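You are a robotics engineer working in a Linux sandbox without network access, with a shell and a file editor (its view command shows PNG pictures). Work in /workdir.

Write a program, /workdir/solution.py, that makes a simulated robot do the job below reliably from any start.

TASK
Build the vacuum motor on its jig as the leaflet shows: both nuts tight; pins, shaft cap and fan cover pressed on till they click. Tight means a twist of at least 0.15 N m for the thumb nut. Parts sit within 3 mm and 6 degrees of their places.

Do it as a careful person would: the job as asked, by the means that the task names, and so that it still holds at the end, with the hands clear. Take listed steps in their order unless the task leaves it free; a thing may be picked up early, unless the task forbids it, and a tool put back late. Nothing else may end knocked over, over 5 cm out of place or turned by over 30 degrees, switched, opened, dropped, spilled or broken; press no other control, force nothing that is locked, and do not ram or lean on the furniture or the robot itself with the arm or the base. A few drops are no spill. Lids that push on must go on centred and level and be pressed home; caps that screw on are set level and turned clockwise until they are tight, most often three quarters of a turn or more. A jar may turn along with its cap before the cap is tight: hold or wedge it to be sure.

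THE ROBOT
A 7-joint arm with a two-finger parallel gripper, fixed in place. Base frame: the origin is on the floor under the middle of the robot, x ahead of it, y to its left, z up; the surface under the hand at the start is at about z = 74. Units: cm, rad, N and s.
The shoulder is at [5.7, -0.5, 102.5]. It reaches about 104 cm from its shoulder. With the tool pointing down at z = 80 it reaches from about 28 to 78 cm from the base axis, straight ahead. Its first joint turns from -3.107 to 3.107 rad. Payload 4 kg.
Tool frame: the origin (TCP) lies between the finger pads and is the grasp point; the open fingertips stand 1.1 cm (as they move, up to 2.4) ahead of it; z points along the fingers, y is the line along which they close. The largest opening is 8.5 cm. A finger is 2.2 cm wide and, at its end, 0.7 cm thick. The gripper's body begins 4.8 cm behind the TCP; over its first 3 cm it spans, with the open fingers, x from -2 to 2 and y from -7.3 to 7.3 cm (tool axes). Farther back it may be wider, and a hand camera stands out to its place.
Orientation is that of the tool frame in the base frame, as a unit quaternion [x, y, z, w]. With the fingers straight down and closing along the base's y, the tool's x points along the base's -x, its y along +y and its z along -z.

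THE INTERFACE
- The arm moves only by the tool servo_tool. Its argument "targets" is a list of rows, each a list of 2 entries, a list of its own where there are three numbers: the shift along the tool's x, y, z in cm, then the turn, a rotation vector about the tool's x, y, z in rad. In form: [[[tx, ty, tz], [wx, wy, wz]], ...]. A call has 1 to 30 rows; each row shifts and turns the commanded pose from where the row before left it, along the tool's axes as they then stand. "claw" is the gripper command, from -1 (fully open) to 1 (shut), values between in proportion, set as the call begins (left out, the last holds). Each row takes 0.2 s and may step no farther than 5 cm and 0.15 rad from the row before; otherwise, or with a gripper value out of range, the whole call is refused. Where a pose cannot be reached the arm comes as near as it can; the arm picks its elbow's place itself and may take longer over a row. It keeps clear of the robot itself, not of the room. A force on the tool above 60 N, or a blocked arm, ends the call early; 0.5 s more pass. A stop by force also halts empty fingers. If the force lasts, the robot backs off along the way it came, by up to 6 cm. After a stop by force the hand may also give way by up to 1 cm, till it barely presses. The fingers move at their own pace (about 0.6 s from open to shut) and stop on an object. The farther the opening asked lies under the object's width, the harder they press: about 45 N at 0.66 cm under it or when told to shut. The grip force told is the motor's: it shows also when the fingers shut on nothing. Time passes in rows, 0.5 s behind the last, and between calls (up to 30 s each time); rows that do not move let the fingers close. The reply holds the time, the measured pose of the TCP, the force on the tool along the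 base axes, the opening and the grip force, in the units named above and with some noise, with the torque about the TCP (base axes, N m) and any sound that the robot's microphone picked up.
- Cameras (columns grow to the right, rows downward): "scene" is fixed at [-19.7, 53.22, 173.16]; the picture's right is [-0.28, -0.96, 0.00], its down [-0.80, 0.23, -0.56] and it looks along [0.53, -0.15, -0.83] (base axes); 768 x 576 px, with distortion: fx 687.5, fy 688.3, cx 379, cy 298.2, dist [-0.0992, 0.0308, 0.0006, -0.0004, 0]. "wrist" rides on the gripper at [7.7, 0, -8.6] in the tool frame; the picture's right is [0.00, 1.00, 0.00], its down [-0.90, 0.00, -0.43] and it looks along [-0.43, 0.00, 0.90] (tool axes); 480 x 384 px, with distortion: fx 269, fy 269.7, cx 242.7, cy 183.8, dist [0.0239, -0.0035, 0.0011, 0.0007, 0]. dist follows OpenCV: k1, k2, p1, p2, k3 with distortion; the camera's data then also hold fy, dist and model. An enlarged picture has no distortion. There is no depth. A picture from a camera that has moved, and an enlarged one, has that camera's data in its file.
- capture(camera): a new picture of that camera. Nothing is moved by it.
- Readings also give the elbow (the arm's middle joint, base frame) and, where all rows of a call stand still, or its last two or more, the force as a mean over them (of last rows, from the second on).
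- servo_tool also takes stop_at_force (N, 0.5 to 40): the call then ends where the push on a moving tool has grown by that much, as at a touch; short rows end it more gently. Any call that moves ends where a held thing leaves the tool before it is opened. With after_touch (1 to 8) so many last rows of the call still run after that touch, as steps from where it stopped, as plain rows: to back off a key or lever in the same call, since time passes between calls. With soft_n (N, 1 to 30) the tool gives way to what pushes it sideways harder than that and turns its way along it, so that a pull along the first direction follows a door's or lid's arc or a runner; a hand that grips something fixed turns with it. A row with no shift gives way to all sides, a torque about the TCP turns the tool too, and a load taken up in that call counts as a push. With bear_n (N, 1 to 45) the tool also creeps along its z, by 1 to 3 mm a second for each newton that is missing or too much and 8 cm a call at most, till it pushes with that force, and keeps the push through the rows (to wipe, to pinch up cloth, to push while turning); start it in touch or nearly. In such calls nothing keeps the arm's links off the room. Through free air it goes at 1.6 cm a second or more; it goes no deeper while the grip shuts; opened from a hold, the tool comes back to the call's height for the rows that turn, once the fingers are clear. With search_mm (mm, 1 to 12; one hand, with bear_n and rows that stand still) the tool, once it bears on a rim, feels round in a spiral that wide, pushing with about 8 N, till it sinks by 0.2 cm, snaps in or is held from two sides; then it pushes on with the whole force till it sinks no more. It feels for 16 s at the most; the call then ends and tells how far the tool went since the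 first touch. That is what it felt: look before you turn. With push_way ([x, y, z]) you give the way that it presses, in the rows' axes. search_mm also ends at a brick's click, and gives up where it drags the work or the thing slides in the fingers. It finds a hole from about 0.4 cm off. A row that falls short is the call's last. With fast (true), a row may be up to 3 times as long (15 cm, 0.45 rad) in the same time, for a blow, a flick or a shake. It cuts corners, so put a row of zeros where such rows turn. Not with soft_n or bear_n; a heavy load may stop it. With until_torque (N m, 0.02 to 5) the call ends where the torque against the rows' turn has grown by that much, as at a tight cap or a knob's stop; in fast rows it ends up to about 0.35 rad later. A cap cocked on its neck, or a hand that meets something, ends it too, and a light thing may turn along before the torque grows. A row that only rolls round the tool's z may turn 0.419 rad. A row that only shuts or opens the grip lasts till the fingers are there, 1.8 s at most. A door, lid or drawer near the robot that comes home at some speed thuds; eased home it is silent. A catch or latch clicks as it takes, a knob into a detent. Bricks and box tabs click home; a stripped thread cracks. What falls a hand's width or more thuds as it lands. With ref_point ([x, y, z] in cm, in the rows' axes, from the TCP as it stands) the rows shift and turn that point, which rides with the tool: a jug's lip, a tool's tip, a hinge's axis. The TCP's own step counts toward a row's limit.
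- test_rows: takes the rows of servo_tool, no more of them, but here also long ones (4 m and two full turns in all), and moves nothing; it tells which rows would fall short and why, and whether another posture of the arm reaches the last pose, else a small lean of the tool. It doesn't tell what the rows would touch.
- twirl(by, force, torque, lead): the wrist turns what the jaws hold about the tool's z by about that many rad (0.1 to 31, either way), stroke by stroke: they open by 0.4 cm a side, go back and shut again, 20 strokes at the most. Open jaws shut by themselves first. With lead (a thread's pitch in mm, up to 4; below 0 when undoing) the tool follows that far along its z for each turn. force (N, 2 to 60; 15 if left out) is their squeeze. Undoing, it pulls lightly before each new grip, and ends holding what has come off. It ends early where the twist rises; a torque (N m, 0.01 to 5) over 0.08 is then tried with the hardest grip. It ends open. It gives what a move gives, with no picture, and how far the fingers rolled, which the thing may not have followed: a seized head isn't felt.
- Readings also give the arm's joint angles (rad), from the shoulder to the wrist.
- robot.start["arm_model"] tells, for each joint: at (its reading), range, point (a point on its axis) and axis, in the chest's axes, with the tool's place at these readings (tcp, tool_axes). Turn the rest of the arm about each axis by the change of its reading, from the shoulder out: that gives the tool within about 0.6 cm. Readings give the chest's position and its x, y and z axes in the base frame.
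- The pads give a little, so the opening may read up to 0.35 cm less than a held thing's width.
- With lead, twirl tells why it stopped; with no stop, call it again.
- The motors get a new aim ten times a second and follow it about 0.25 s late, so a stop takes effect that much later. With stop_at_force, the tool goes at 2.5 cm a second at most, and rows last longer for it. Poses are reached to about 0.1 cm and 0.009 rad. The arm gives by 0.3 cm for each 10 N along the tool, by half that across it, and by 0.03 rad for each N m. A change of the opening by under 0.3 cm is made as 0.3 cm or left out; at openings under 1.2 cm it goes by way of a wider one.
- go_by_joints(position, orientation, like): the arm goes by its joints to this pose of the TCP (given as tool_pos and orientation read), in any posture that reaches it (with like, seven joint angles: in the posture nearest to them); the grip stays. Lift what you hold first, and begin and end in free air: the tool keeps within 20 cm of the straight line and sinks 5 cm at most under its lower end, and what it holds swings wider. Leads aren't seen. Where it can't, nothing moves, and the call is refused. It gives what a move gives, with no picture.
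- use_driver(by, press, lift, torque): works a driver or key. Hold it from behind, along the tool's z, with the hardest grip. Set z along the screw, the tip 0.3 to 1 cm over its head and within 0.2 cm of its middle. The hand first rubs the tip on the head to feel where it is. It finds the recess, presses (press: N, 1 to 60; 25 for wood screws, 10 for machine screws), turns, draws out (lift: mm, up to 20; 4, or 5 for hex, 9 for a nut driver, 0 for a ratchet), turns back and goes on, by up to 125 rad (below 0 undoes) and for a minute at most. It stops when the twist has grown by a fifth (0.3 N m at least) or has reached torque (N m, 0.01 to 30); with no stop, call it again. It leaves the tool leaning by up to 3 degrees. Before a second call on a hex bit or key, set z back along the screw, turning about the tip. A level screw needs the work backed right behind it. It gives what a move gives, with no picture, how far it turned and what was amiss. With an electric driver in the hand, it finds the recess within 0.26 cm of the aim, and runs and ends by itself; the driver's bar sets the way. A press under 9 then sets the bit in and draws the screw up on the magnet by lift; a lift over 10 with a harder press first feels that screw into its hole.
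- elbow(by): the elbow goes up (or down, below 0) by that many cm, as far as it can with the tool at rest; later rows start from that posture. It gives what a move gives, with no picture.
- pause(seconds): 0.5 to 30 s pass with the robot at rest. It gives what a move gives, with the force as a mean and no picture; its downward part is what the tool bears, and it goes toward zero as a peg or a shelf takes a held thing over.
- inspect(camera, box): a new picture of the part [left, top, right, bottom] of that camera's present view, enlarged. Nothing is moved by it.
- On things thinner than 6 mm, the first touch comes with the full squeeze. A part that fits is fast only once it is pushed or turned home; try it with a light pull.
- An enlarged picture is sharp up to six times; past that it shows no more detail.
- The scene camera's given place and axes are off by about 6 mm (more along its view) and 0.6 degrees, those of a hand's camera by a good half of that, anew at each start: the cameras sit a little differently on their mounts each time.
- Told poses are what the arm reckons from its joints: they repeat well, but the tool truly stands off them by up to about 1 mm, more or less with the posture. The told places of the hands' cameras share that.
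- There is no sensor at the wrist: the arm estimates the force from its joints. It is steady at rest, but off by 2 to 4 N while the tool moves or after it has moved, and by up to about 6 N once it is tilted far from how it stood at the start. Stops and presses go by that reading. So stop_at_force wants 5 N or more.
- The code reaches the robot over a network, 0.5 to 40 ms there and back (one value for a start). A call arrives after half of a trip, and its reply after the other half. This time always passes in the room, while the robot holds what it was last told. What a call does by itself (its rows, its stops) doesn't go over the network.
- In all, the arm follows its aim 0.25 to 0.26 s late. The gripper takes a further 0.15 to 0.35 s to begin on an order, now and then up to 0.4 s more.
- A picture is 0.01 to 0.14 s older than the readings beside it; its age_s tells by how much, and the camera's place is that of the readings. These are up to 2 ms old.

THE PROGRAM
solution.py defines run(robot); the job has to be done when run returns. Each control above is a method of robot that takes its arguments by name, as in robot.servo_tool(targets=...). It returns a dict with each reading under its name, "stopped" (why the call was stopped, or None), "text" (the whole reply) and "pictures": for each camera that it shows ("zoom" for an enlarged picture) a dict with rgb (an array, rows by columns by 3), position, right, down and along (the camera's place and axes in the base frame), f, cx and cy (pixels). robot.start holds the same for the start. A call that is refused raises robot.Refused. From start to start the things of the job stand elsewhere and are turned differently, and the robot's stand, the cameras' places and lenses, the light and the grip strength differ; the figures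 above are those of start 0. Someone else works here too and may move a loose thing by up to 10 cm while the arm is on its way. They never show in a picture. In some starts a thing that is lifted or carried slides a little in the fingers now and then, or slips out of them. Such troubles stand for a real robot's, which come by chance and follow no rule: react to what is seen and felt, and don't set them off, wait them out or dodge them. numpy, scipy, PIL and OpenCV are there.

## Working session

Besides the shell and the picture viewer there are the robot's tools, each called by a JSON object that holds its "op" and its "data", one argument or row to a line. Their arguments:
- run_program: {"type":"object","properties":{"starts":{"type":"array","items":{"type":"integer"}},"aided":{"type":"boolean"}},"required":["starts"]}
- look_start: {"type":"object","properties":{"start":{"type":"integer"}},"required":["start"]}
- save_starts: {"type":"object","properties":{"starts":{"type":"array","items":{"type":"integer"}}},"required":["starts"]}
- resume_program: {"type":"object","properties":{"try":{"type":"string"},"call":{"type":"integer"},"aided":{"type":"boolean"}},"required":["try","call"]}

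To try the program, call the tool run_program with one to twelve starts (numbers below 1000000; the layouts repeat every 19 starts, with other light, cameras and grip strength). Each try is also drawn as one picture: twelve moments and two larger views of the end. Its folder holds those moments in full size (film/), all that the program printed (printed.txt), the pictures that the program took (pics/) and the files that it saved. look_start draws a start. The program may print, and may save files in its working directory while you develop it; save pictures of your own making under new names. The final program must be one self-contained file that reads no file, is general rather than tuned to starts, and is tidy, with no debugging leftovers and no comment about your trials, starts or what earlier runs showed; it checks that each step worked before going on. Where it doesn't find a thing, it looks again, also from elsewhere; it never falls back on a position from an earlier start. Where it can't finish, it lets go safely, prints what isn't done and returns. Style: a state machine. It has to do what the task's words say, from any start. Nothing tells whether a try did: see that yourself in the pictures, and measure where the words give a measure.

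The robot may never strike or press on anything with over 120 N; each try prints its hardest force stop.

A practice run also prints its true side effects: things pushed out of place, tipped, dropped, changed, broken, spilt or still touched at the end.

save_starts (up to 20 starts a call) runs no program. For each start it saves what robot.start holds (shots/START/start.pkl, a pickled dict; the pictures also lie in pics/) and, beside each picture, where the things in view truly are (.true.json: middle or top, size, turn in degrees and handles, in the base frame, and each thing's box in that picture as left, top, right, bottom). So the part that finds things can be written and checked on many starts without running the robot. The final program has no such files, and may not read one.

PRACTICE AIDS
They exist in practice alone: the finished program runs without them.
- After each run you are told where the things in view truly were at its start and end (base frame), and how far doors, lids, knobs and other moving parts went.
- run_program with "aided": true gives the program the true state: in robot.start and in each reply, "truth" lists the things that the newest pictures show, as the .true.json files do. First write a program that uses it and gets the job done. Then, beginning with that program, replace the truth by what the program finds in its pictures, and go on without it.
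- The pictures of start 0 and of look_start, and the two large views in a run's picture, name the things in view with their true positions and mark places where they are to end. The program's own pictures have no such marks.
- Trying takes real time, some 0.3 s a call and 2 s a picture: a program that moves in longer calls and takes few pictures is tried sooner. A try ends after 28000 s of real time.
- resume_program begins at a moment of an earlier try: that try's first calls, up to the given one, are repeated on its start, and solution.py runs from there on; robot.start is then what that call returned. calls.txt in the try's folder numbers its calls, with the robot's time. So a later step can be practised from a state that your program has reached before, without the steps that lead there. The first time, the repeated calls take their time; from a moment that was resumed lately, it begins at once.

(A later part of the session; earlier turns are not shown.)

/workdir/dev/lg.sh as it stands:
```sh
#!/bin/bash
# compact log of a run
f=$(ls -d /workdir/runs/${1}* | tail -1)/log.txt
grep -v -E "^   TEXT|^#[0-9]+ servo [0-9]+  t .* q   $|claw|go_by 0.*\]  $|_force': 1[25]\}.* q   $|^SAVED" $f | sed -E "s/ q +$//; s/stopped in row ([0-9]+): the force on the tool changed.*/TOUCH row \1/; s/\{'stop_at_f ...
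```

```bash
cd /workdir && dev/lg.sh 038_start32 190 | awk '/STATE choose.*upper bearing/{f=1} /SAY upper bearing: done/{f=0} f' | cut -c1-190
```

```text
STATE choose #470 [upper bearing] fan bracket 
STATE locate #470 [upper bearing] bearing 
FIT f0474_200 locate bearing step [ 0.028 -0.014 0.007 0. -0. -0. ] borne 0.87 [92.848 6.678 74.001] yaw -0.0 tilt 0.0
STATE plan #474 [upper bearing] bearing 
PLAN bearing -> upper bearing cost 1.72 w 2.47 tilts 30 30 [92.8 6.7 74.4] [57. 24.4 86. ] cpu 1.0
STATE grasp #474 [upper bearing] bearing 
FIT f0477_201 take bearing step [-0.019 0.018 0.002 -0. 0. -0. ] borne 0.83 [92.829 6.696 74.003] yaw -0.0 tilt 0.0
FIT f0481_202 trace bearing step [-0.015 -0.03 0.004 -0. 0. 0. ] borne 0.79 [92.814 6.663 74.007] yaw -0.0 tilt 0.0
FIT f0481_203 trace bearing step [-0.015 0.029 -0.002 -0. -0. -0. ] borne 0.79 [92.814 6.663 74.007] yaw 0.0 tilt 0.0
FIT f0481_204 trace bearing step [-0.015 0.029 -0.002 -0.001 -0. -0. ] borne 0.79 [92.814 6.663 74.007] yaw 0.0 tilt 0.0
STATE carry #482 [upper bearing] bearing 
FIT f0485_205 look_in_hand bearing step [ 0.001 0. -0. -0. 0. 0. ] borne 0.78 [56.914 24.329 91.9 ] yaw 14.7 tilt 0.3
FIT f0485_206 look_in_hand bearing step [ 0.009 -0. -0.016 -0. 0.009 -0. ] borne 0.78 [56.922 24.331 91.913] yaw 14.7 tilt 0.7
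FIT f0486_207 sight work step [ 0.041 0.026 0.011 -0. 0. -0.001] borne 0.49 [0.009 0.101 0.011] yaw -0.1 tilt 0.0
STATE insert #486 [upper bearing] bearing 
#489 servo 13 saf10 [56.79, 24.39, 92.41] F [-0.9, -1.2, 1.0] o 2.52 q [0.6, 0.4, 0.1, 1.9, 0.3, 0.3, -0.5] TOUCH row 6
#490 servo 5 {'bear_n': 12, } [56.91, 24.51, 92.41] F [-2.3, -1.6, 11.6] o 2.52
#491 servo 2 {'bear_n': 12, , 'search_mm': 3} [57.06, 24.43, 92.24] F [-5.0, -1.8, 8.7] o 2.52 q {'the tool went since the first touch': [0.13, -0.08, -0.2]}
#492 servo 11 saf10 [57.05, 24.35, 92.23] F [-2.4, -1.9, 1.1] o 2.52 q [0.5, 0.4, 0.0, 1.9, 0.3, 0.3, -0.5] TOUCH row 4
#493 servo 2 {'bear_n': 12, , 'search_mm': 3} [56.95, 24.31, 92.11] F [-2.0, -1.6, 6.7] o 2.52 q {'the tool went since the first touch': [-0.11, -0.05, -0.11]}
#494 servo 2 {'bear_n': 12, , 'search_mm': 5} [56.66, 24.74, 91.99] F [-1.4, -2.6, 9.0] o 2.52 q {'the tool went since the first touch': [-0.31, 0.43, -0.09]}
INSERTED h 3.30 aside 0.37 tilt 0.005
STATE release #494 [upper bearing] bearing 
STATE check #496 [upper bearing] bearing 
FIT f0501_208 sight work step [-0.034 0.085 -0.037 0. 0. 0.004] borne 0.48 [ 0.067 -0.149 -0.037] yaw 0.2 tilt 0.0
FIT f0501_209 examine bearing step [-0.44 0.066 0.017 -0.001 -0.013 -0. ] borne 0.33 [56.498 24.507 85.965] yaw 14.8 tilt 0.7
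FIT f0501_210 examine bearing step [-0.564 -0.003 -0.232 0.001 -0.019 0. ] borne 0.31 [56.377 24.438 86.691] yaw 14.8 tilt 1.1
FIT f0501_211 examine bearing step [-0.081 0.169 0.806 -0.008 0.003 0. ] borne 0.42 [56.852 24.607 88.704] yaw 14.8 tilt 0.5
FIT f0501_212 examine bearing step [ 0.054 0.256 0.481 -0.008 0.013 -0. ] borne 0.79 [56.984 24.694 89.354] yaw 14.8 tilt 0.9
FIT f0501_213 examine bearing step [ 0.052 0.256 -0.488 -0.008 0.013 -0. ] borne 0.79 [56.982 24.695 89.36 ] yaw 14.8 tilt 0.9
SAY upper bearing: the bearing sits askew
STATE recover #501 [upper bearing] bearing the bearing sits askew
STATE choose #502 [upper bearing] bearing 
STATE locate #502 [upper bearing] bearing 
FIT f0505_214 locate bearing step [-0.025 -0.019 0.002 -0. -0. 0. ] borne 0.78 [56.958 24.675 89.392] yaw 14.8 tilt 0.9
STATE plan #505 [upper bearing] bearing 
PLAN bearing -> upper bearing cost 0.96 w 2.47 tilts 1 0 [57. 24.7 89.8] [56.9 24.4 86. ] cpu 5.2
STATE grasp #505 [upper bearing] bearing 
FIT f0508_215 take bearing step [-0.002 0.008 0.001 -0. 0. -0. ] borne 0.76 [56.956 24.683 89.394] yaw 14.8 tilt 0.9
FIT f0512_216 trace bearing step [ 0.017 -0.006 0.002 -0. 0. -0.001] borne 0.71 [56.955 24.708 89.395] yaw 14.8 tilt 0.9
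FIT f0512_217 trace bearing step [ 0.008 0.013 -0.001 0. -0. -0. ] borne 0.70 [56.95 24.706 89.39 ] yaw 14.8 tilt 0.9
FIT f0512_218 trace bearing step [ 0.008 0.014 -0.001 0. -0. -0. ] borne 0.70 [56.95 24.706 89.39 ] yaw 14.8 tilt 0.9
STATE insert #512 [upper bearing] bearing 
#513 servo 11 saf10 [57.04, 24.77, 91.89] F [-0.9, -2.5, 2.3] o 2.6 q [0.5, 0.7, 0.0, 1.2, -0.0, 1.2, 0.1] TOUCH row 4
#514 servo 5 {'bear_n': 12, } [57.07, 24.77, 91.88] F [-1.1, -3.1, 12.3] o 2.6
#515 servo 2 {'bear_n': 12, , 'search_mm': 3} [57.07, 24.73, 91.83] F [-0.2, -2.6, 7.8] o 2.6 q {'the tool went since the first touch': [-0.02, -0.03, -0.06]}
#516 servo 2 {'bear_n': 12, , 'search_mm': 5} [56.67, 24.71, 91.77] F [3.6, -9.8, 9.5] o 2.6 q {'the tool went since the first touch': [-0.39, -0.01, -0.04]}
INSERTED h 3.30 aside 0.31 tilt 0.013
STATE release #516 [upper bearing] bearing 
STATE check #518 [upper bearing] bearing 
FIT f0522_219 sight work step [-0.046 -0.06 -0.029 0. 0. 0.001] borne 0.50 [-0.017 -0.126 -0.029] yaw 0.1 tilt 0.0
FIT f0522_220 examine bearing step [-0.395 0.151 -0.075 -0.002 -0.014 0. ] borne 0.22 [56.497 24.532 85.881] yaw 14.9 tilt 0.8
FIT f0522_221 examine bearing step [ 0.222 0.029 0.82 0.003 0.01 -0. ] borne 0.21 [57.105 24.412 87.751] yaw 14.9 tilt 0.6
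FIT f0522_222 examine bearing step [ 0.054 0.14 0.719 -0.016 0.006 -0. ] borne 0.46 [56.94 24.516 88.625] yaw 14.9 tilt 1.0
FIT f0522_223 examine bearing step [-0.203 0.237 0.402 -0.014 -0.033 0. ] borne 0.80 [56.7 24.614 89.283] yaw 14.9 tilt 2.0
FIT f0522_224 examine bearing step [-0.204 0.238 -0.565 -0.013 -0.033 0. ] borne 0.80 [56.699 24.615 89.29 ] yaw 14.9 tilt 2.0
SAY upper bearing: the bearing sits askew
STATE recover #522 [upper bearing] bearing the bearing sits askew
STATE choose #523 [upper bearing] bearing 
STATE locate #523 [upper bearing] bearing 
FIT f0526_225 locate bearing step [-0.007 -0.003 0. -0. 0. -0.001] borne 0.68 [56.692 24.612 89.32 ] yaw 14.8 tilt 2.0
STATE plan #526 [upper bearing] bearing 
PLAN bearing -> upper bearing cost 0.99 w 2.47 tilts 2 0 [56.7 24.6 89.7] [56.9 24.4 86. ] cpu 8.3
STATE grasp #526 [upper bearing] bearing 
FIT f0529_226 take bearing step [-0.02 0.021 0. -0. -0. -0.002] borne 0.80 [56.672 24.633 89.32 ] yaw 14.7 tilt 2.0
FIT f0533_227 trace bearing step [ 0.023 -0.028 0. -0. -0. -0.004] borne 0.74 [56.692 24.614 89.32 ] yaw 14.5 tilt 2.0
FIT f0533_228 trace bearing step [ 0.012 0.032 -0. -0. -0. 0.001] borne 0.74 [56.688 24.614 89.314] yaw 14.7 tilt 2.0
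FIT f0533_229 trace bearing step [ 0.012 0.032 -0. -0.002 -0. 0.001] borne 0.74 [56.688 24.613 89.314] yaw 14.7 tilt 2.0
STATE carry #534 [upper bearing] bearing 
FIT f0536_230 look_in_hand bearing step [-0.002 -0. 0. -0. -0. 0. ] borne 0.78 [56.891 24.301 91.826] yaw 29.9 tilt 0.2
FIT f0536_231 look_in_hand bearing step [-0.012 0. 0.013 -0.002 -0.002 -0.001] borne 0.79 [56.882 24.294 91.813] yaw 29.9 tilt 0.1
FIT f0537_232 sight work step [-0.001 -0.002 0.006 -0. 0. -0. ] borne 0.39 [-0.011 0.022 0.006] yaw -0.0 tilt 0.0
STATE insert #537 [upper bearing] bearing 
#540 servo 13 saf10 [57.26, 24.65, 92.22] F [-1.1, -1.6, 1.3] o 2.52 q [0.4, 0.7, -0.0, 1.2, -0.0, 1.2, 0.1] TOUCH row 6
#541 servo 5 {'bear_n': 12, } [57.31, 24.64, 92.19] F [-0.4, -3.8, 12.0] o 2.52
#542 servo 2 {'bear_n': 12, , 'search_mm': 3} [57.15, 24.85, 92.0] F [0.0, -2.7, 9.6] o 2.52 q {'the tool went since the first touch': [-0.18, 0.21, -0.21]}
#543 servo 11 saf10 [57.36, 24.88, 91.87] F [-1.0, -2.5, -0.7] o 2.52 q [0.4, 0.7, -0.0, 1.2, 0.0, 1.2, 0.1] TOUCH row 5
#544 servo 2 {'bear_n': 12, , 'search_mm': 3} [57.2, 24.91, 91.82] F [1.2, -3.2, 8.2] o 2.52 q {'the tool went since the first touch': [-0.2, 0.04, -0.08]}
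#545 servo 2 {'bear_n': 12, , 'search_mm': 5} [57.51, 24.73, 91.74] F [-4.3, -2.3, 5.8] o 2.52 q {'the tool went since the first touch': [0.3, -0.18, -0.07]}
INSERTED h 3.32 aside 0.41 tilt 0.018
STATE release #545 [upper bearing] bearing 
STATE check #547 [upper bearing] bearing 
FIT f0551_233 sight work step [ 0.105 0.019 -0.023 -0. -0. 0.006] borne 0.49 [ 0.256 -0.331 -0.023] yaw 0.4 tilt 0.0
FIT f0551_234 examine bearing step [ 0.017 0.061 -0.845 -0.002 -0.002 -0. ] borne 0.21 [57.009 24.46 85.117] yaw 30.2 tilt 0.1
FIT f0551_235 examine bearing step [ 0.124 -0.133 0.753 -0. -0.002 0. ] borne 0.17 [57.116 24.267 87.69 ] yaw 30.2 tilt 0.1
FIT f0551_236 examine bearing step [ 0.262 -0.174 0.9 -0.009 -0.028 -0. ] borne 0.48 [57.266 24.223 88.811] yaw 30.2 tilt 1.6
FIT f0551_237 examine bearing step [-0.043 -0.091 0.487 0.009 -0.023 -0. ] borne 0.79 [56.96 24.313 89.374] yaw 30.2 tilt 1.4
FIT f0551_238 examine bearing step [-0.044 -0.09 -0.482 0.011 -0.023 0. ] borne 0.79 [56.959 24.315 89.38 ] yaw 30.2 tilt 1.4
CHECK upper bearing h 3.42 aside 0.09 tilt 0.026 press
STATE press #551 [upper bearing] bearing 
#555 servo 2 saf10 [56.9, 24.4, 94.0] F [-1.1, -1.0, -0.1] o 1.32
#556 servo 3 saf10 [56.92, 24.42, 93.28] F [-1.2, -2.0, 1.1] o 1.32
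#557 servo 17 saf8 [57.06, 24.46, 92.61] F [-0.6, -2.3, 2.0] o 1.32 q [0.4, 0.7, -0.0, 1.2, 0.0, 1.2, -0.0] TOUCH row 6
STATE check #578 [upper bearing] bearing 
FIT f0582_239 sight work step [-0.057 -0.056 -0.039 -0. 0. 0. ] borne 0.50 [-0.05 -0.072 -0.039] yaw 0.0 tilt 0.0
FIT f0582_240 examine bearing step [-0.003 -0.055 0.067 0.001 -0.007 0. ] borne 0.77 [56.934 24.289 86.012] yaw 30.2 tilt 0.4
FIT f0582_241 examine bearing step [-0.005 -0.054 -0.889 -0.001 -0.009 0. ] borne 0.78 [56.934 24.289 86.032] yaw 30.2 tilt 0.5
FIT f0582_242 examine bearing step [ 0.211 0.07 -0.863 0.004 -0.005 0. ] borne 0.44 [57.149 24.416 87.032] yaw 30.2 tilt 0.3
FIT f0582_243 examine bearing step [0.246 0.051 0.001 0.002 0.008 0. ] borne 0.09 [57.179 24.396 88.872] yaw 30.2 tilt 0.5
FIT f0582_244 examine bearing step [ 0.079 -0.004 -0.486 -0. 0.001 -0. ] borne 0.09 [57.016 24.341 89.36 ] yaw 30.2 tilt 0.1
CHECK upper bearing h 0.09 aside 0.05 tilt 0.009 accept
STATE accept #582 [upper bearing] bearing 
```

```bash
cd /workdir && awk '/^#557 /{f=1} /^#579 /{f=0} f' runs/038_start32/log.txt | cut -c1-120; for s in 33 34 35; do echo == $s; dev/lg.sh 038_start$s 190 | awk '/STATE insert.*upper bearing/{f=1} /STATE check/{f=0} f' | cut -c1-190; done;  for s in 29 30; do echo == $s; dev/lg.sh 037_start$s 190 | awk '/STATE insert.*upper bearing/{f=1} /STATE check/{f=0} f' | cut -c1-190; done
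```

```text
#557 servo 17 {'stop_at_force': 8} t 1133.8 [57.06, 24.46, 92.61] F [-0.6, -2.3, 2.0] o 1.32 q [0.4, 0.7, -0.0, 1.2, 0.0
#558 servo 4  t 1135.2 [56.93, 24.34, 92.6] F [-0.7, -1.3, 5.8] o 1.32 q   
#559 servo 3  t 1136.3 [57.0, 24.41, 92.59] F [-0.7, -2.4, 9.1] o 1.32 q   
#560 servo 4  t 1137.6 [57.01, 24.44, 92.58] F [-0.3, -2.4, 11.9] o 1.32 q   
#561 servo 4  t 1139.0 [57.05, 24.38, 92.58] F [0.7, -1.6, 17.5] o 1.32 q   
#562 servo 4  t 1140.3 [57.03, 24.37, 92.57] F [-0.4, -1.6, 20.5] o 1.32 q   
#563 servo 4  t 1141.7 [57.1, 24.38, 92.58] F [-1.0, -1.6, 24.2] o 1.32 q   
#564 servo 4  t 1143.0 [57.09, 24.41, 92.53] F [-0.2, -2.2, 28.0] o 1.32 q   
#565 servo 4  t 1144.4 [57.02, 24.41, 92.3] F [1.5, -3.8, 27.9] o 1.32 q   
#566 servo 4  t 1145.7 [57.01, 24.32, 92.04] F [-0.5, -1.5, 29.7] o 1.32 q   
#567 servo 4  t 1147.0 [56.97, 24.39, 91.74] F [0.6, -1.8, 29.7] o 1.32 q   
#568 servo 3  t 1148.2 [56.89, 24.33, 91.46] F [-0.5, -1.1, 27.2] o 1.32 q   
#569 servo 4  t 1149.5 [56.9, 24.32, 91.09] F [-0.5, -2.9, 28.0] o 1.32 q   
#570 servo 3  t 1150.7 [56.91, 24.31, 90.85] F [-0.2, -2.0, 28.6] o 1.32 q   
#571 servo 3  t 1151.8 [56.97, 24.3, 90.54] F [-0.1, -1.9, 26.7] o 1.32 q   
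#572 servo 4  t 1153.2 [56.97, 24.33, 90.28] F [2.0, -0.9, 28.0] o 1.32 q   
#573 servo 4  t 1154.5 [56.88, 24.37, 89.91] F [0.1, -1.9, 28.6] o 1.32 q   
#574 servo 4  t 1155.8 [56.96, 24.37, 89.62] F [-0.8, -0.7, 28.5] o 1.32 q   
#575 servo 3  t 1157.0 [56.95, 24.39, 89.29] F [-0.4, -1.5, 28.3] o 1.32 q   
#576 servo 13  t 1160.1 [57.04, 24.39, 93.32] F [-0.4, -2.7, -1.4] o 1.32 q   
#577 servo 1 {'claw': 0.55} t 1161.1 [57.04, 24.39, 93.32] F [-0.2, -2.7, -1.4] o 1.91 q   
#578 servo 2  t 1162.0 [57.05, 24.39, 96.36] F [0.0, -3.4, 0.1] o 1.91 q   
STATE check #578 [upper bearing] bearing 
== 33
STATE insert #460 [upper bearing] bearing 
#463 servo 13 saf10 [53.04, 20.69, 89.34] F [-1.7, -0.7, 1.7] o 2.56
INSERTED h 0.59 aside 0.07 tilt 0.004
STATE release #463 [upper bearing] bearing 
== 34
STATE insert #532 [upper bearing] bearing 
#535 servo 13 saf10 [53.59, 28.0, 89.34] F [-1.1, -1.1, -1.0] o 2.6
INSERTED h 0.68 aside 0.10 tilt 0.003
STATE release #535 [upper bearing] bearing 
== 35
STATE insert #488 [upper bearing] bearing 
#491 servo 13 saf10 [60.62, 20.77, 89.16] F [0.5, -0.5, 1.1] o 2.52
INSERTED h 0.76 aside 0.14 tilt 0.004
STATE release #491 [upper bearing] bearing 
== 29
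STATE insert #566 [upper bearing] bearing 
#569 servo 13 saf10 [67.51, 17.02, 89.13] F [-0.7, 1.1, 0.1] o 2.55
INSERTED h 0.66 aside 0.05 tilt 0.005
STATE release #569 [upper bearing] bearing 
== 30
STATE insert #511 [upper bearing] bearing 
#514 servo 13 saf10 [46.34, 35.03, 89.18] F [0.4, -2.4, -0.3] o 2.56
INSERTED h 0.70 aside 0.08 tilt 0.001
STATE release #514 [upper bearing] bearing 
```

```bash
cd /workdir && dev/lg.sh 038_start33 190 | awk '/STATE choose.*inlet seal\]/{f=1} /SAY inlet seal: done/{f=0} f' | grep -v "trace\|take \|locate\|STATE choose\|STATE plan\|STATE grasp" | cut -c1-170
```

```text
PLAN inlet seal -> inlet seal cost 1.17 w 0.92 tilts 0 0 [73.7 13.9 74.5] [53.3 20.9 89.9] cpu 2.7
STATE carry #735 [inlet seal] inlet seal 
FIT f0737_331 look_in_hand inlet seal step [-0.002 -0. 0. -0. -0.001 -0. ] borne 0.82 [53.428 21.01 93.03 ] yaw 0.7 tilt 0.1
FIT f0737_332 look_in_hand inlet seal step [-0.005 -0.001 0.007 0.001 -0.002 -0.001] borne 0.83 [53.424 21.011 93.024] yaw 0.7 tilt 0.1
FIT f0738_333 sight work step [ 0.02 0.002 -0.005 -0. -0. 0.002] borne 0.56 [ 0.053 -0.082 -0.005] yaw 0.1 tilt 0.0
STATE insert #738 [inlet seal] inlet seal 
#741 servo 4 saf10 [54.07, 18.6, 93.85] F [-2.4, -1.0, 4.5] o 0.88
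#742 servo 5 {'bear_n': 12, } [54.14, 18.51, 93.36] F [-3.6, -0.6, 5.1] o 0.88
INSERTED h 0.46 aside 0.10 tilt 0.001
STATE release #742 [inlet seal] inlet seal 
STATE check #744 [inlet seal] inlet seal 
FIT f0752_334 sight work step [ 0.005 0.004 0.012 -0. -0. 0. ] borne 0.66 [0.005 0.004 0.012] yaw 0.0 tilt 0.0
FIT f0752_335 examine inlet seal step [ 0.05 -0.059 0.73 0.058 0.085 -0. ] borne 0.88 [53.363 20.853 90.598] yaw 0.9 tilt 5.9
FIT f0752_336 examine inlet seal step [ 0.049 -0.06 0.183 0.057 0.084 -0. ] borne 0.88 [53.362 20.852 90.6 ] yaw 0.9 tilt 5.8
FIT f0752_337 examine inlet seal step [ 0.048 -0.062 -0.363 0.059 0.086 -0. ] borne 0.87 [53.361 20.851 90.604] yaw 0.9 tilt 5.9
SAY inlet seal: the inlet seal sits askew
STATE recover #752 [inlet seal] inlet seal the inlet seal sits askew
PLAN inlet seal -> inlet seal cost 1.89 w 0.92 tilts 6 0 [53.4 20.8 91.1] [53.4 20.9 89.9] cpu 112.4
STATE insert #762 [inlet seal] inlet seal 
#763 servo 18 saf10 [51.43, 20.37, 93.79] F [-6.0, -4.0, 0.3] o 0.84 q [0.3, 0.6, -0.1, 1.4, -0.0, 1.2, -1.8] TOUCH row 6
INSERTED h 0.72 aside 0.11 tilt 0.105
STATE release #763 [inlet seal] inlet seal 
STATE check #765 [inlet seal] inlet seal 
FIT f0770_343 sight work step [ 0.009 -0.005 0.007 -0. -0. 0. ] borne 0.66 [ 0.009 -0.005 0.007] yaw 0.0 tilt 0.0
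FIT f0770_344 examine inlet seal step [ 0.098 -0.066 0.702 -0.017 0.03 0. ] borne 0.73 [53.446 20.804 90.562] yaw 120.8 tilt 2.0
FIT f0770_345 examine inlet seal step [ 0.089 -0.065 0.197 0.014 0.095 -0. ] borne 0.86 [53.406 20.821 90.609] yaw 120.6 tilt 5.5
FIT f0770_346 examine inlet seal step [ 0.088 -0.067 -0.337 0.01 0.087 -0. ] borne 0.85 [53.409 20.818 90.625] yaw 120.7 tilt 5.0
SAY inlet seal: the inlet seal sits askew
STATE recover #770 [inlet seal] inlet seal the inlet seal sits askew
PLAN inlet seal -> inlet seal cost 1.71 w 0.92 tilts 5 0 [53.4 20.9 91.1] [53.4 20.9 89.9] cpu 4.3
STATE insert #780 [inlet seal] inlet seal 
#781 servo 16 saf10 [51.52, 20.02, 93.89] F [-4.3, 0.0, -0.3] o 0.88 q [0.8, 0.7, 0.7, 1.4, -0.4, 1.3, -1.2] TOUCH row 5
INSERTED h 0.76 aside 0.05 tilt 0.105
STATE release #781 [inlet seal] inlet seal 
STATE check #783 [inlet seal] inlet seal 
FIT f0787_352 sight work step [ 0.007 0.029 0.001 -0. -0. 0. ] borne 0.67 [0.007 0.029 0.001] yaw 0.0 tilt 0.0
FIT f0787_353 examine inlet seal step [ 0.144 -0.011 0.715 -0.019 0.099 -0. ] borne 0.86 [53.467 20.889 90.572] yaw -134.1 tilt 5.8
FIT f0787_354 examine inlet seal step [ 0.142 -0.014 0.174 -0.02 0.102 -0. ] borne 0.84 [53.463 20.886 90.581] yaw -134.1 tilt 5.9
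FIT f0787_355 examine inlet seal step [ 0.145 -0.013 -0.358 -0.016 0.094 -0. ] borne 0.85 [53.469 20.889 90.598] yaw -134.1 tilt 5.5
SAY inlet seal: the inlet seal sits askew
STATE recover #787 [inlet seal] inlet seal the inlet seal sits askew
PLAN inlet seal -> inlet seal cost 1.94 w 0.92 tilts 6 0 [53.5 20.9 91.1] [53.4 20.9 89.9] cpu 118.0
STATE insert #797 [inlet seal] inlet seal 
#798 servo 14 saf10 [54.14, 18.47, 93.42] F [-3.6, -0.3, 0.6] o 0.88
INSERTED h 0.67 aside 0.10 tilt 0.004
STATE release #798 [inlet seal] inlet seal 
STATE check #800 [inlet seal] inlet seal 
FIT f0804_361 sight work step [-0.008 0. 0. -0. -0. 0. ] borne 0.66 [-0.007 0. 0. ] yaw 0.0 tilt 0.0
FIT f0804_362 examine inlet seal step [ 0.019 -0.103 0.847 0.022 0.001 0. ] borne 0.85 [53.382 20.816 90.701] yaw -44.2 tilt 1.2
FIT f0804_363 examine inlet seal step [ 0.019 -0.103 0.302 0.023 0.001 0. ] borne 0.85 [53.381 20.818 90.706] yaw -44.2 tilt 1.3
FIT f0804_364 examine inlet seal step [ 0.018 -0.103 -0.244 0.024 0.001 0. ] borne 0.85 [53.38 20.818 90.71 ] yaw -44.2 tilt 1.3
CHECK inlet seal h 0.86 aside 0.09 tilt 0.024 press
STATE press #804 [inlet seal] inlet seal 
#808 servo 2 saf10 [53.37, 20.95, 95.16] F [-2.2, -0.1, 0.8] o 4.77
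#809 servo 3 saf10 [53.37, 20.95, 94.43] F [-1.9, 1.1, 0.5] o 4.77
#810 servo 8 saf8 [53.42, 20.97, 93.77] F [-1.3, 0.1, 1.5] o 4.77 q [0.4, 0.6, 0.0, 1.4, -0.0, 1.1, 0.0] TOUCH row 5
#820 servo 7 [53.33, 20.95, 93.72] F [-1.5, 0.6, -0.7] o 4.77 q [0.4, 0.6, 0.0, 1.4, -0.0, 1.1, 0.0] stopped in row 6: the held thing left the tool; the commanded pose is
STATE check #822 [inlet seal] inlet seal 
FIT f0826_365 sight work step [ 0.01 0.008 -0. -0. -0. 0. ] borne 0.65 [ 0.01 0.008 -0. ] yaw 0.0 tilt 0.0
FIT f0826_366 examine inlet seal step [-0.022 -0.07 -0.032 -0.009 -0.003 0. ] borne 0.82 [53.353 20.842 89.821] yaw -44.2 tilt 0.6
FIT f0826_367 examine inlet seal step [-0.023 -0.069 -0.576 -0.009 -0.003 0. ] borne 0.81 [53.352 20.844 89.827] yaw -44.2 tilt 0.6
FIT f0826_368 examine inlet seal step [-0.023 -0.067 -1.119 -0.008 -0.004 0. ] borne 0.81 [53.351 20.846 89.834] yaw -44.2 tilt 0.6
CHECK inlet seal h -0.03 aside 0.08 tilt 0.010 accept
STATE accept #826 [inlet seal] inlet seal 
```

```bash
cd /workdir && for s in 038_start32 038_start34 038_start35 037_start29 037_start30; do echo == $s; dev/lg.sh $s 190 | awk '/STATE carry.*inlet seal\]/{f=1} /SAY inlet seal: done/{f=0} f' | grep "look_in_hand\|INSERTED\|CHECK\|saf10" | cut -c1-150; done
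```

```text
== 038_start32
FIT f0843_360 look_in_hand inlet seal step [-0.005 -0.001 0. -0. -0.003 -0.001] borne 0.80 [56.948 24.355 92.973] yaw -46.0 tilt 0.2
FIT f0843_361 look_in_hand inlet seal step [-0.006 -0.002 0.001 0. -0.005 -0.001] borne 0.82 [56.944 24.352 92.968] yaw -46.0 tilt 0.4
#847 servo 4 saf10 [58.12, 22.28, 93.72] F [-0.1, -1.1, 2.1] o 0.84
INSERTED h 0.52 aside 0.06 tilt 0.003
CHECK inlet seal h 0.61 aside 0.04 tilt 0.039 press
#860 servo 2 saf10 [56.96, 24.36, 94.94] F [0.7, -1.8, 1.3] o 4.77
#861 servo 3 saf10 [56.97, 24.39, 94.26] F [-0.1, -2.3, 0.7] o 4.77
CHECK inlet seal h -0.10 aside 0.05 tilt 0.005 accept
== 038_start34
FIT f0909_385 look_in_hand inlet seal step [-0.004 -0.001 0. 0.002 -0. -0. ] borne 0.82 [53.457 28.013 92.937] yaw 14.5 tilt 0.2
FIT f0909_386 look_in_hand inlet seal step [-0.003 -0.001 0.005 0.003 -0.001 -0. ] borne 0.82 [53.454 28.013 92.932] yaw 14.5 tilt 0.1
#913 servo 4 saf10 [54.71, 25.99, 93.64] F [-1.1, 1.5, 3.1] o 0.88
INSERTED h 0.66 aside 0.07 tilt 0.007
CHECK inlet seal h 0.69 aside 0.07 tilt 0.035 press
#924 servo 2 saf10 [53.47, 27.91, 94.91] F [-1.0, -0.7, 2.6] o 4.76
#925 servo 3 saf10 [53.45, 27.97, 94.34] F [-1.0, -0.8, 1.9] o 4.76
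CHECK inlet seal h -0.05 aside 0.05 tilt 0.027 accept
== 038_start35
FIT f0771_338 look_in_hand inlet seal step [-0.053 -0.003 0.001 -0.053 -0.007 -0.003] borne 0.83 [60.333 20.868 92.857] yaw 15.7 tilt 2.9
FIT f0771_339 look_in_hand inlet seal step [-0.206 -0.003 0.22 -0.015 -0.005 -0.009] borne 0.89 [60.328 20.922 92.643] yaw 15.2 tilt 0.9
#775 servo 4 saf10 [60.79, 18.43, 94.1] F [-2.6, -1.0, 4.3] o 0.6
INSERTED h 0.99 aside 0.05 tilt 0.003
CHECK inlet seal h 0.86 aside 0.04 tilt 0.015 press
#789 servo 2 saf10 [60.35, 20.91, 95.16] F [-0.3, -0.8, 0.9] o 4.8
#790 servo 3 saf10 [60.48, 20.86, 94.53] F [-1.2, 0.3, 1.4] o 4.8
CHECK inlet seal h -0.05 aside 0.03 tilt 0.007 accept
== 037_start29
FIT f0956_423 look_in_hand inlet seal step [-0. 0.003 0.042 0.012 0.001 -0.002] borne 0.87 [67.547 16.973 92.981] yaw 16.2 tilt 0.6
FIT f0956_424 look_in_hand inlet seal step [ 0. -0. -0. 0. -0. 0.] borne 0.87 [67.547 16.968 92.994] yaw 15.7 tilt 0.3
FIT f0956_425 look_in_hand inlet seal step [ 0.002 -0.012 -0. -0.006 -0.003 0. ] borne 0.85 [67.544 16.969 92.979] yaw 15.7 tilt 0.6
#960 servo 4 saf10 [68.13, 14.58, 93.95] F [-0.5, 0.9, 1.9] o 0.65
INSERTED h 0.57 aside 0.19 tilt 0.006
CHECK inlet seal h 0.80 aside 0.04 tilt 0.053 press
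#973 servo 2 saf10 [67.64, 16.97, 95.13] F [-0.4, 0.4, 1.2] o 4.79
#974 servo 3 saf10 [67.62, 16.97, 94.42] F [-0.5, -0.1, 1.9] o 4.79
CHECK inlet seal h 0.01 aside 0.02 tilt 0.010 accept
== 037_start30
FIT f0776_368 look_in_hand inlet seal step [-0.015 -0.005 0.036 0.004 -0.007 -0.002] borne 0.78 [46.224 34.957 92.989] yaw 29.9 tilt 0.5
FIT f0776_369 look_in_hand inlet seal step [-0.004 -0.001 -0. 0. -0.001 -0. ] borne 0.78 [46.245 34.967 93.016] yaw 29.8 tilt 0.1
FIT f0776_370 look_in_hand inlet seal step [-0.008 -0.004 -0.001 -0.003 -0.006 0. ] borne 0.79 [46.237 34.96 93.015] yaw 29.9 tilt 0.5
#780 servo 4 saf10 [48.06, 33.35, 93.7] F [0.7, -1.5, 4.5] o 0.83
INSERTED h 0.54 aside 0.05 tilt 0.003
CHECK inlet seal h 0.72 aside 0.02 tilt 0.051 press
#792 servo 2 saf10 [46.29, 34.99, 95.05] F [1.7, -0.9, -0.8] o 4.75
#793 servo 3 saf10 [46.3, 35.02, 94.33] F [3.1, 0.1, -1.9] o 4.75
CHECK inlet seal h -0.01 aside 0.07 tilt 0.008 accept
```

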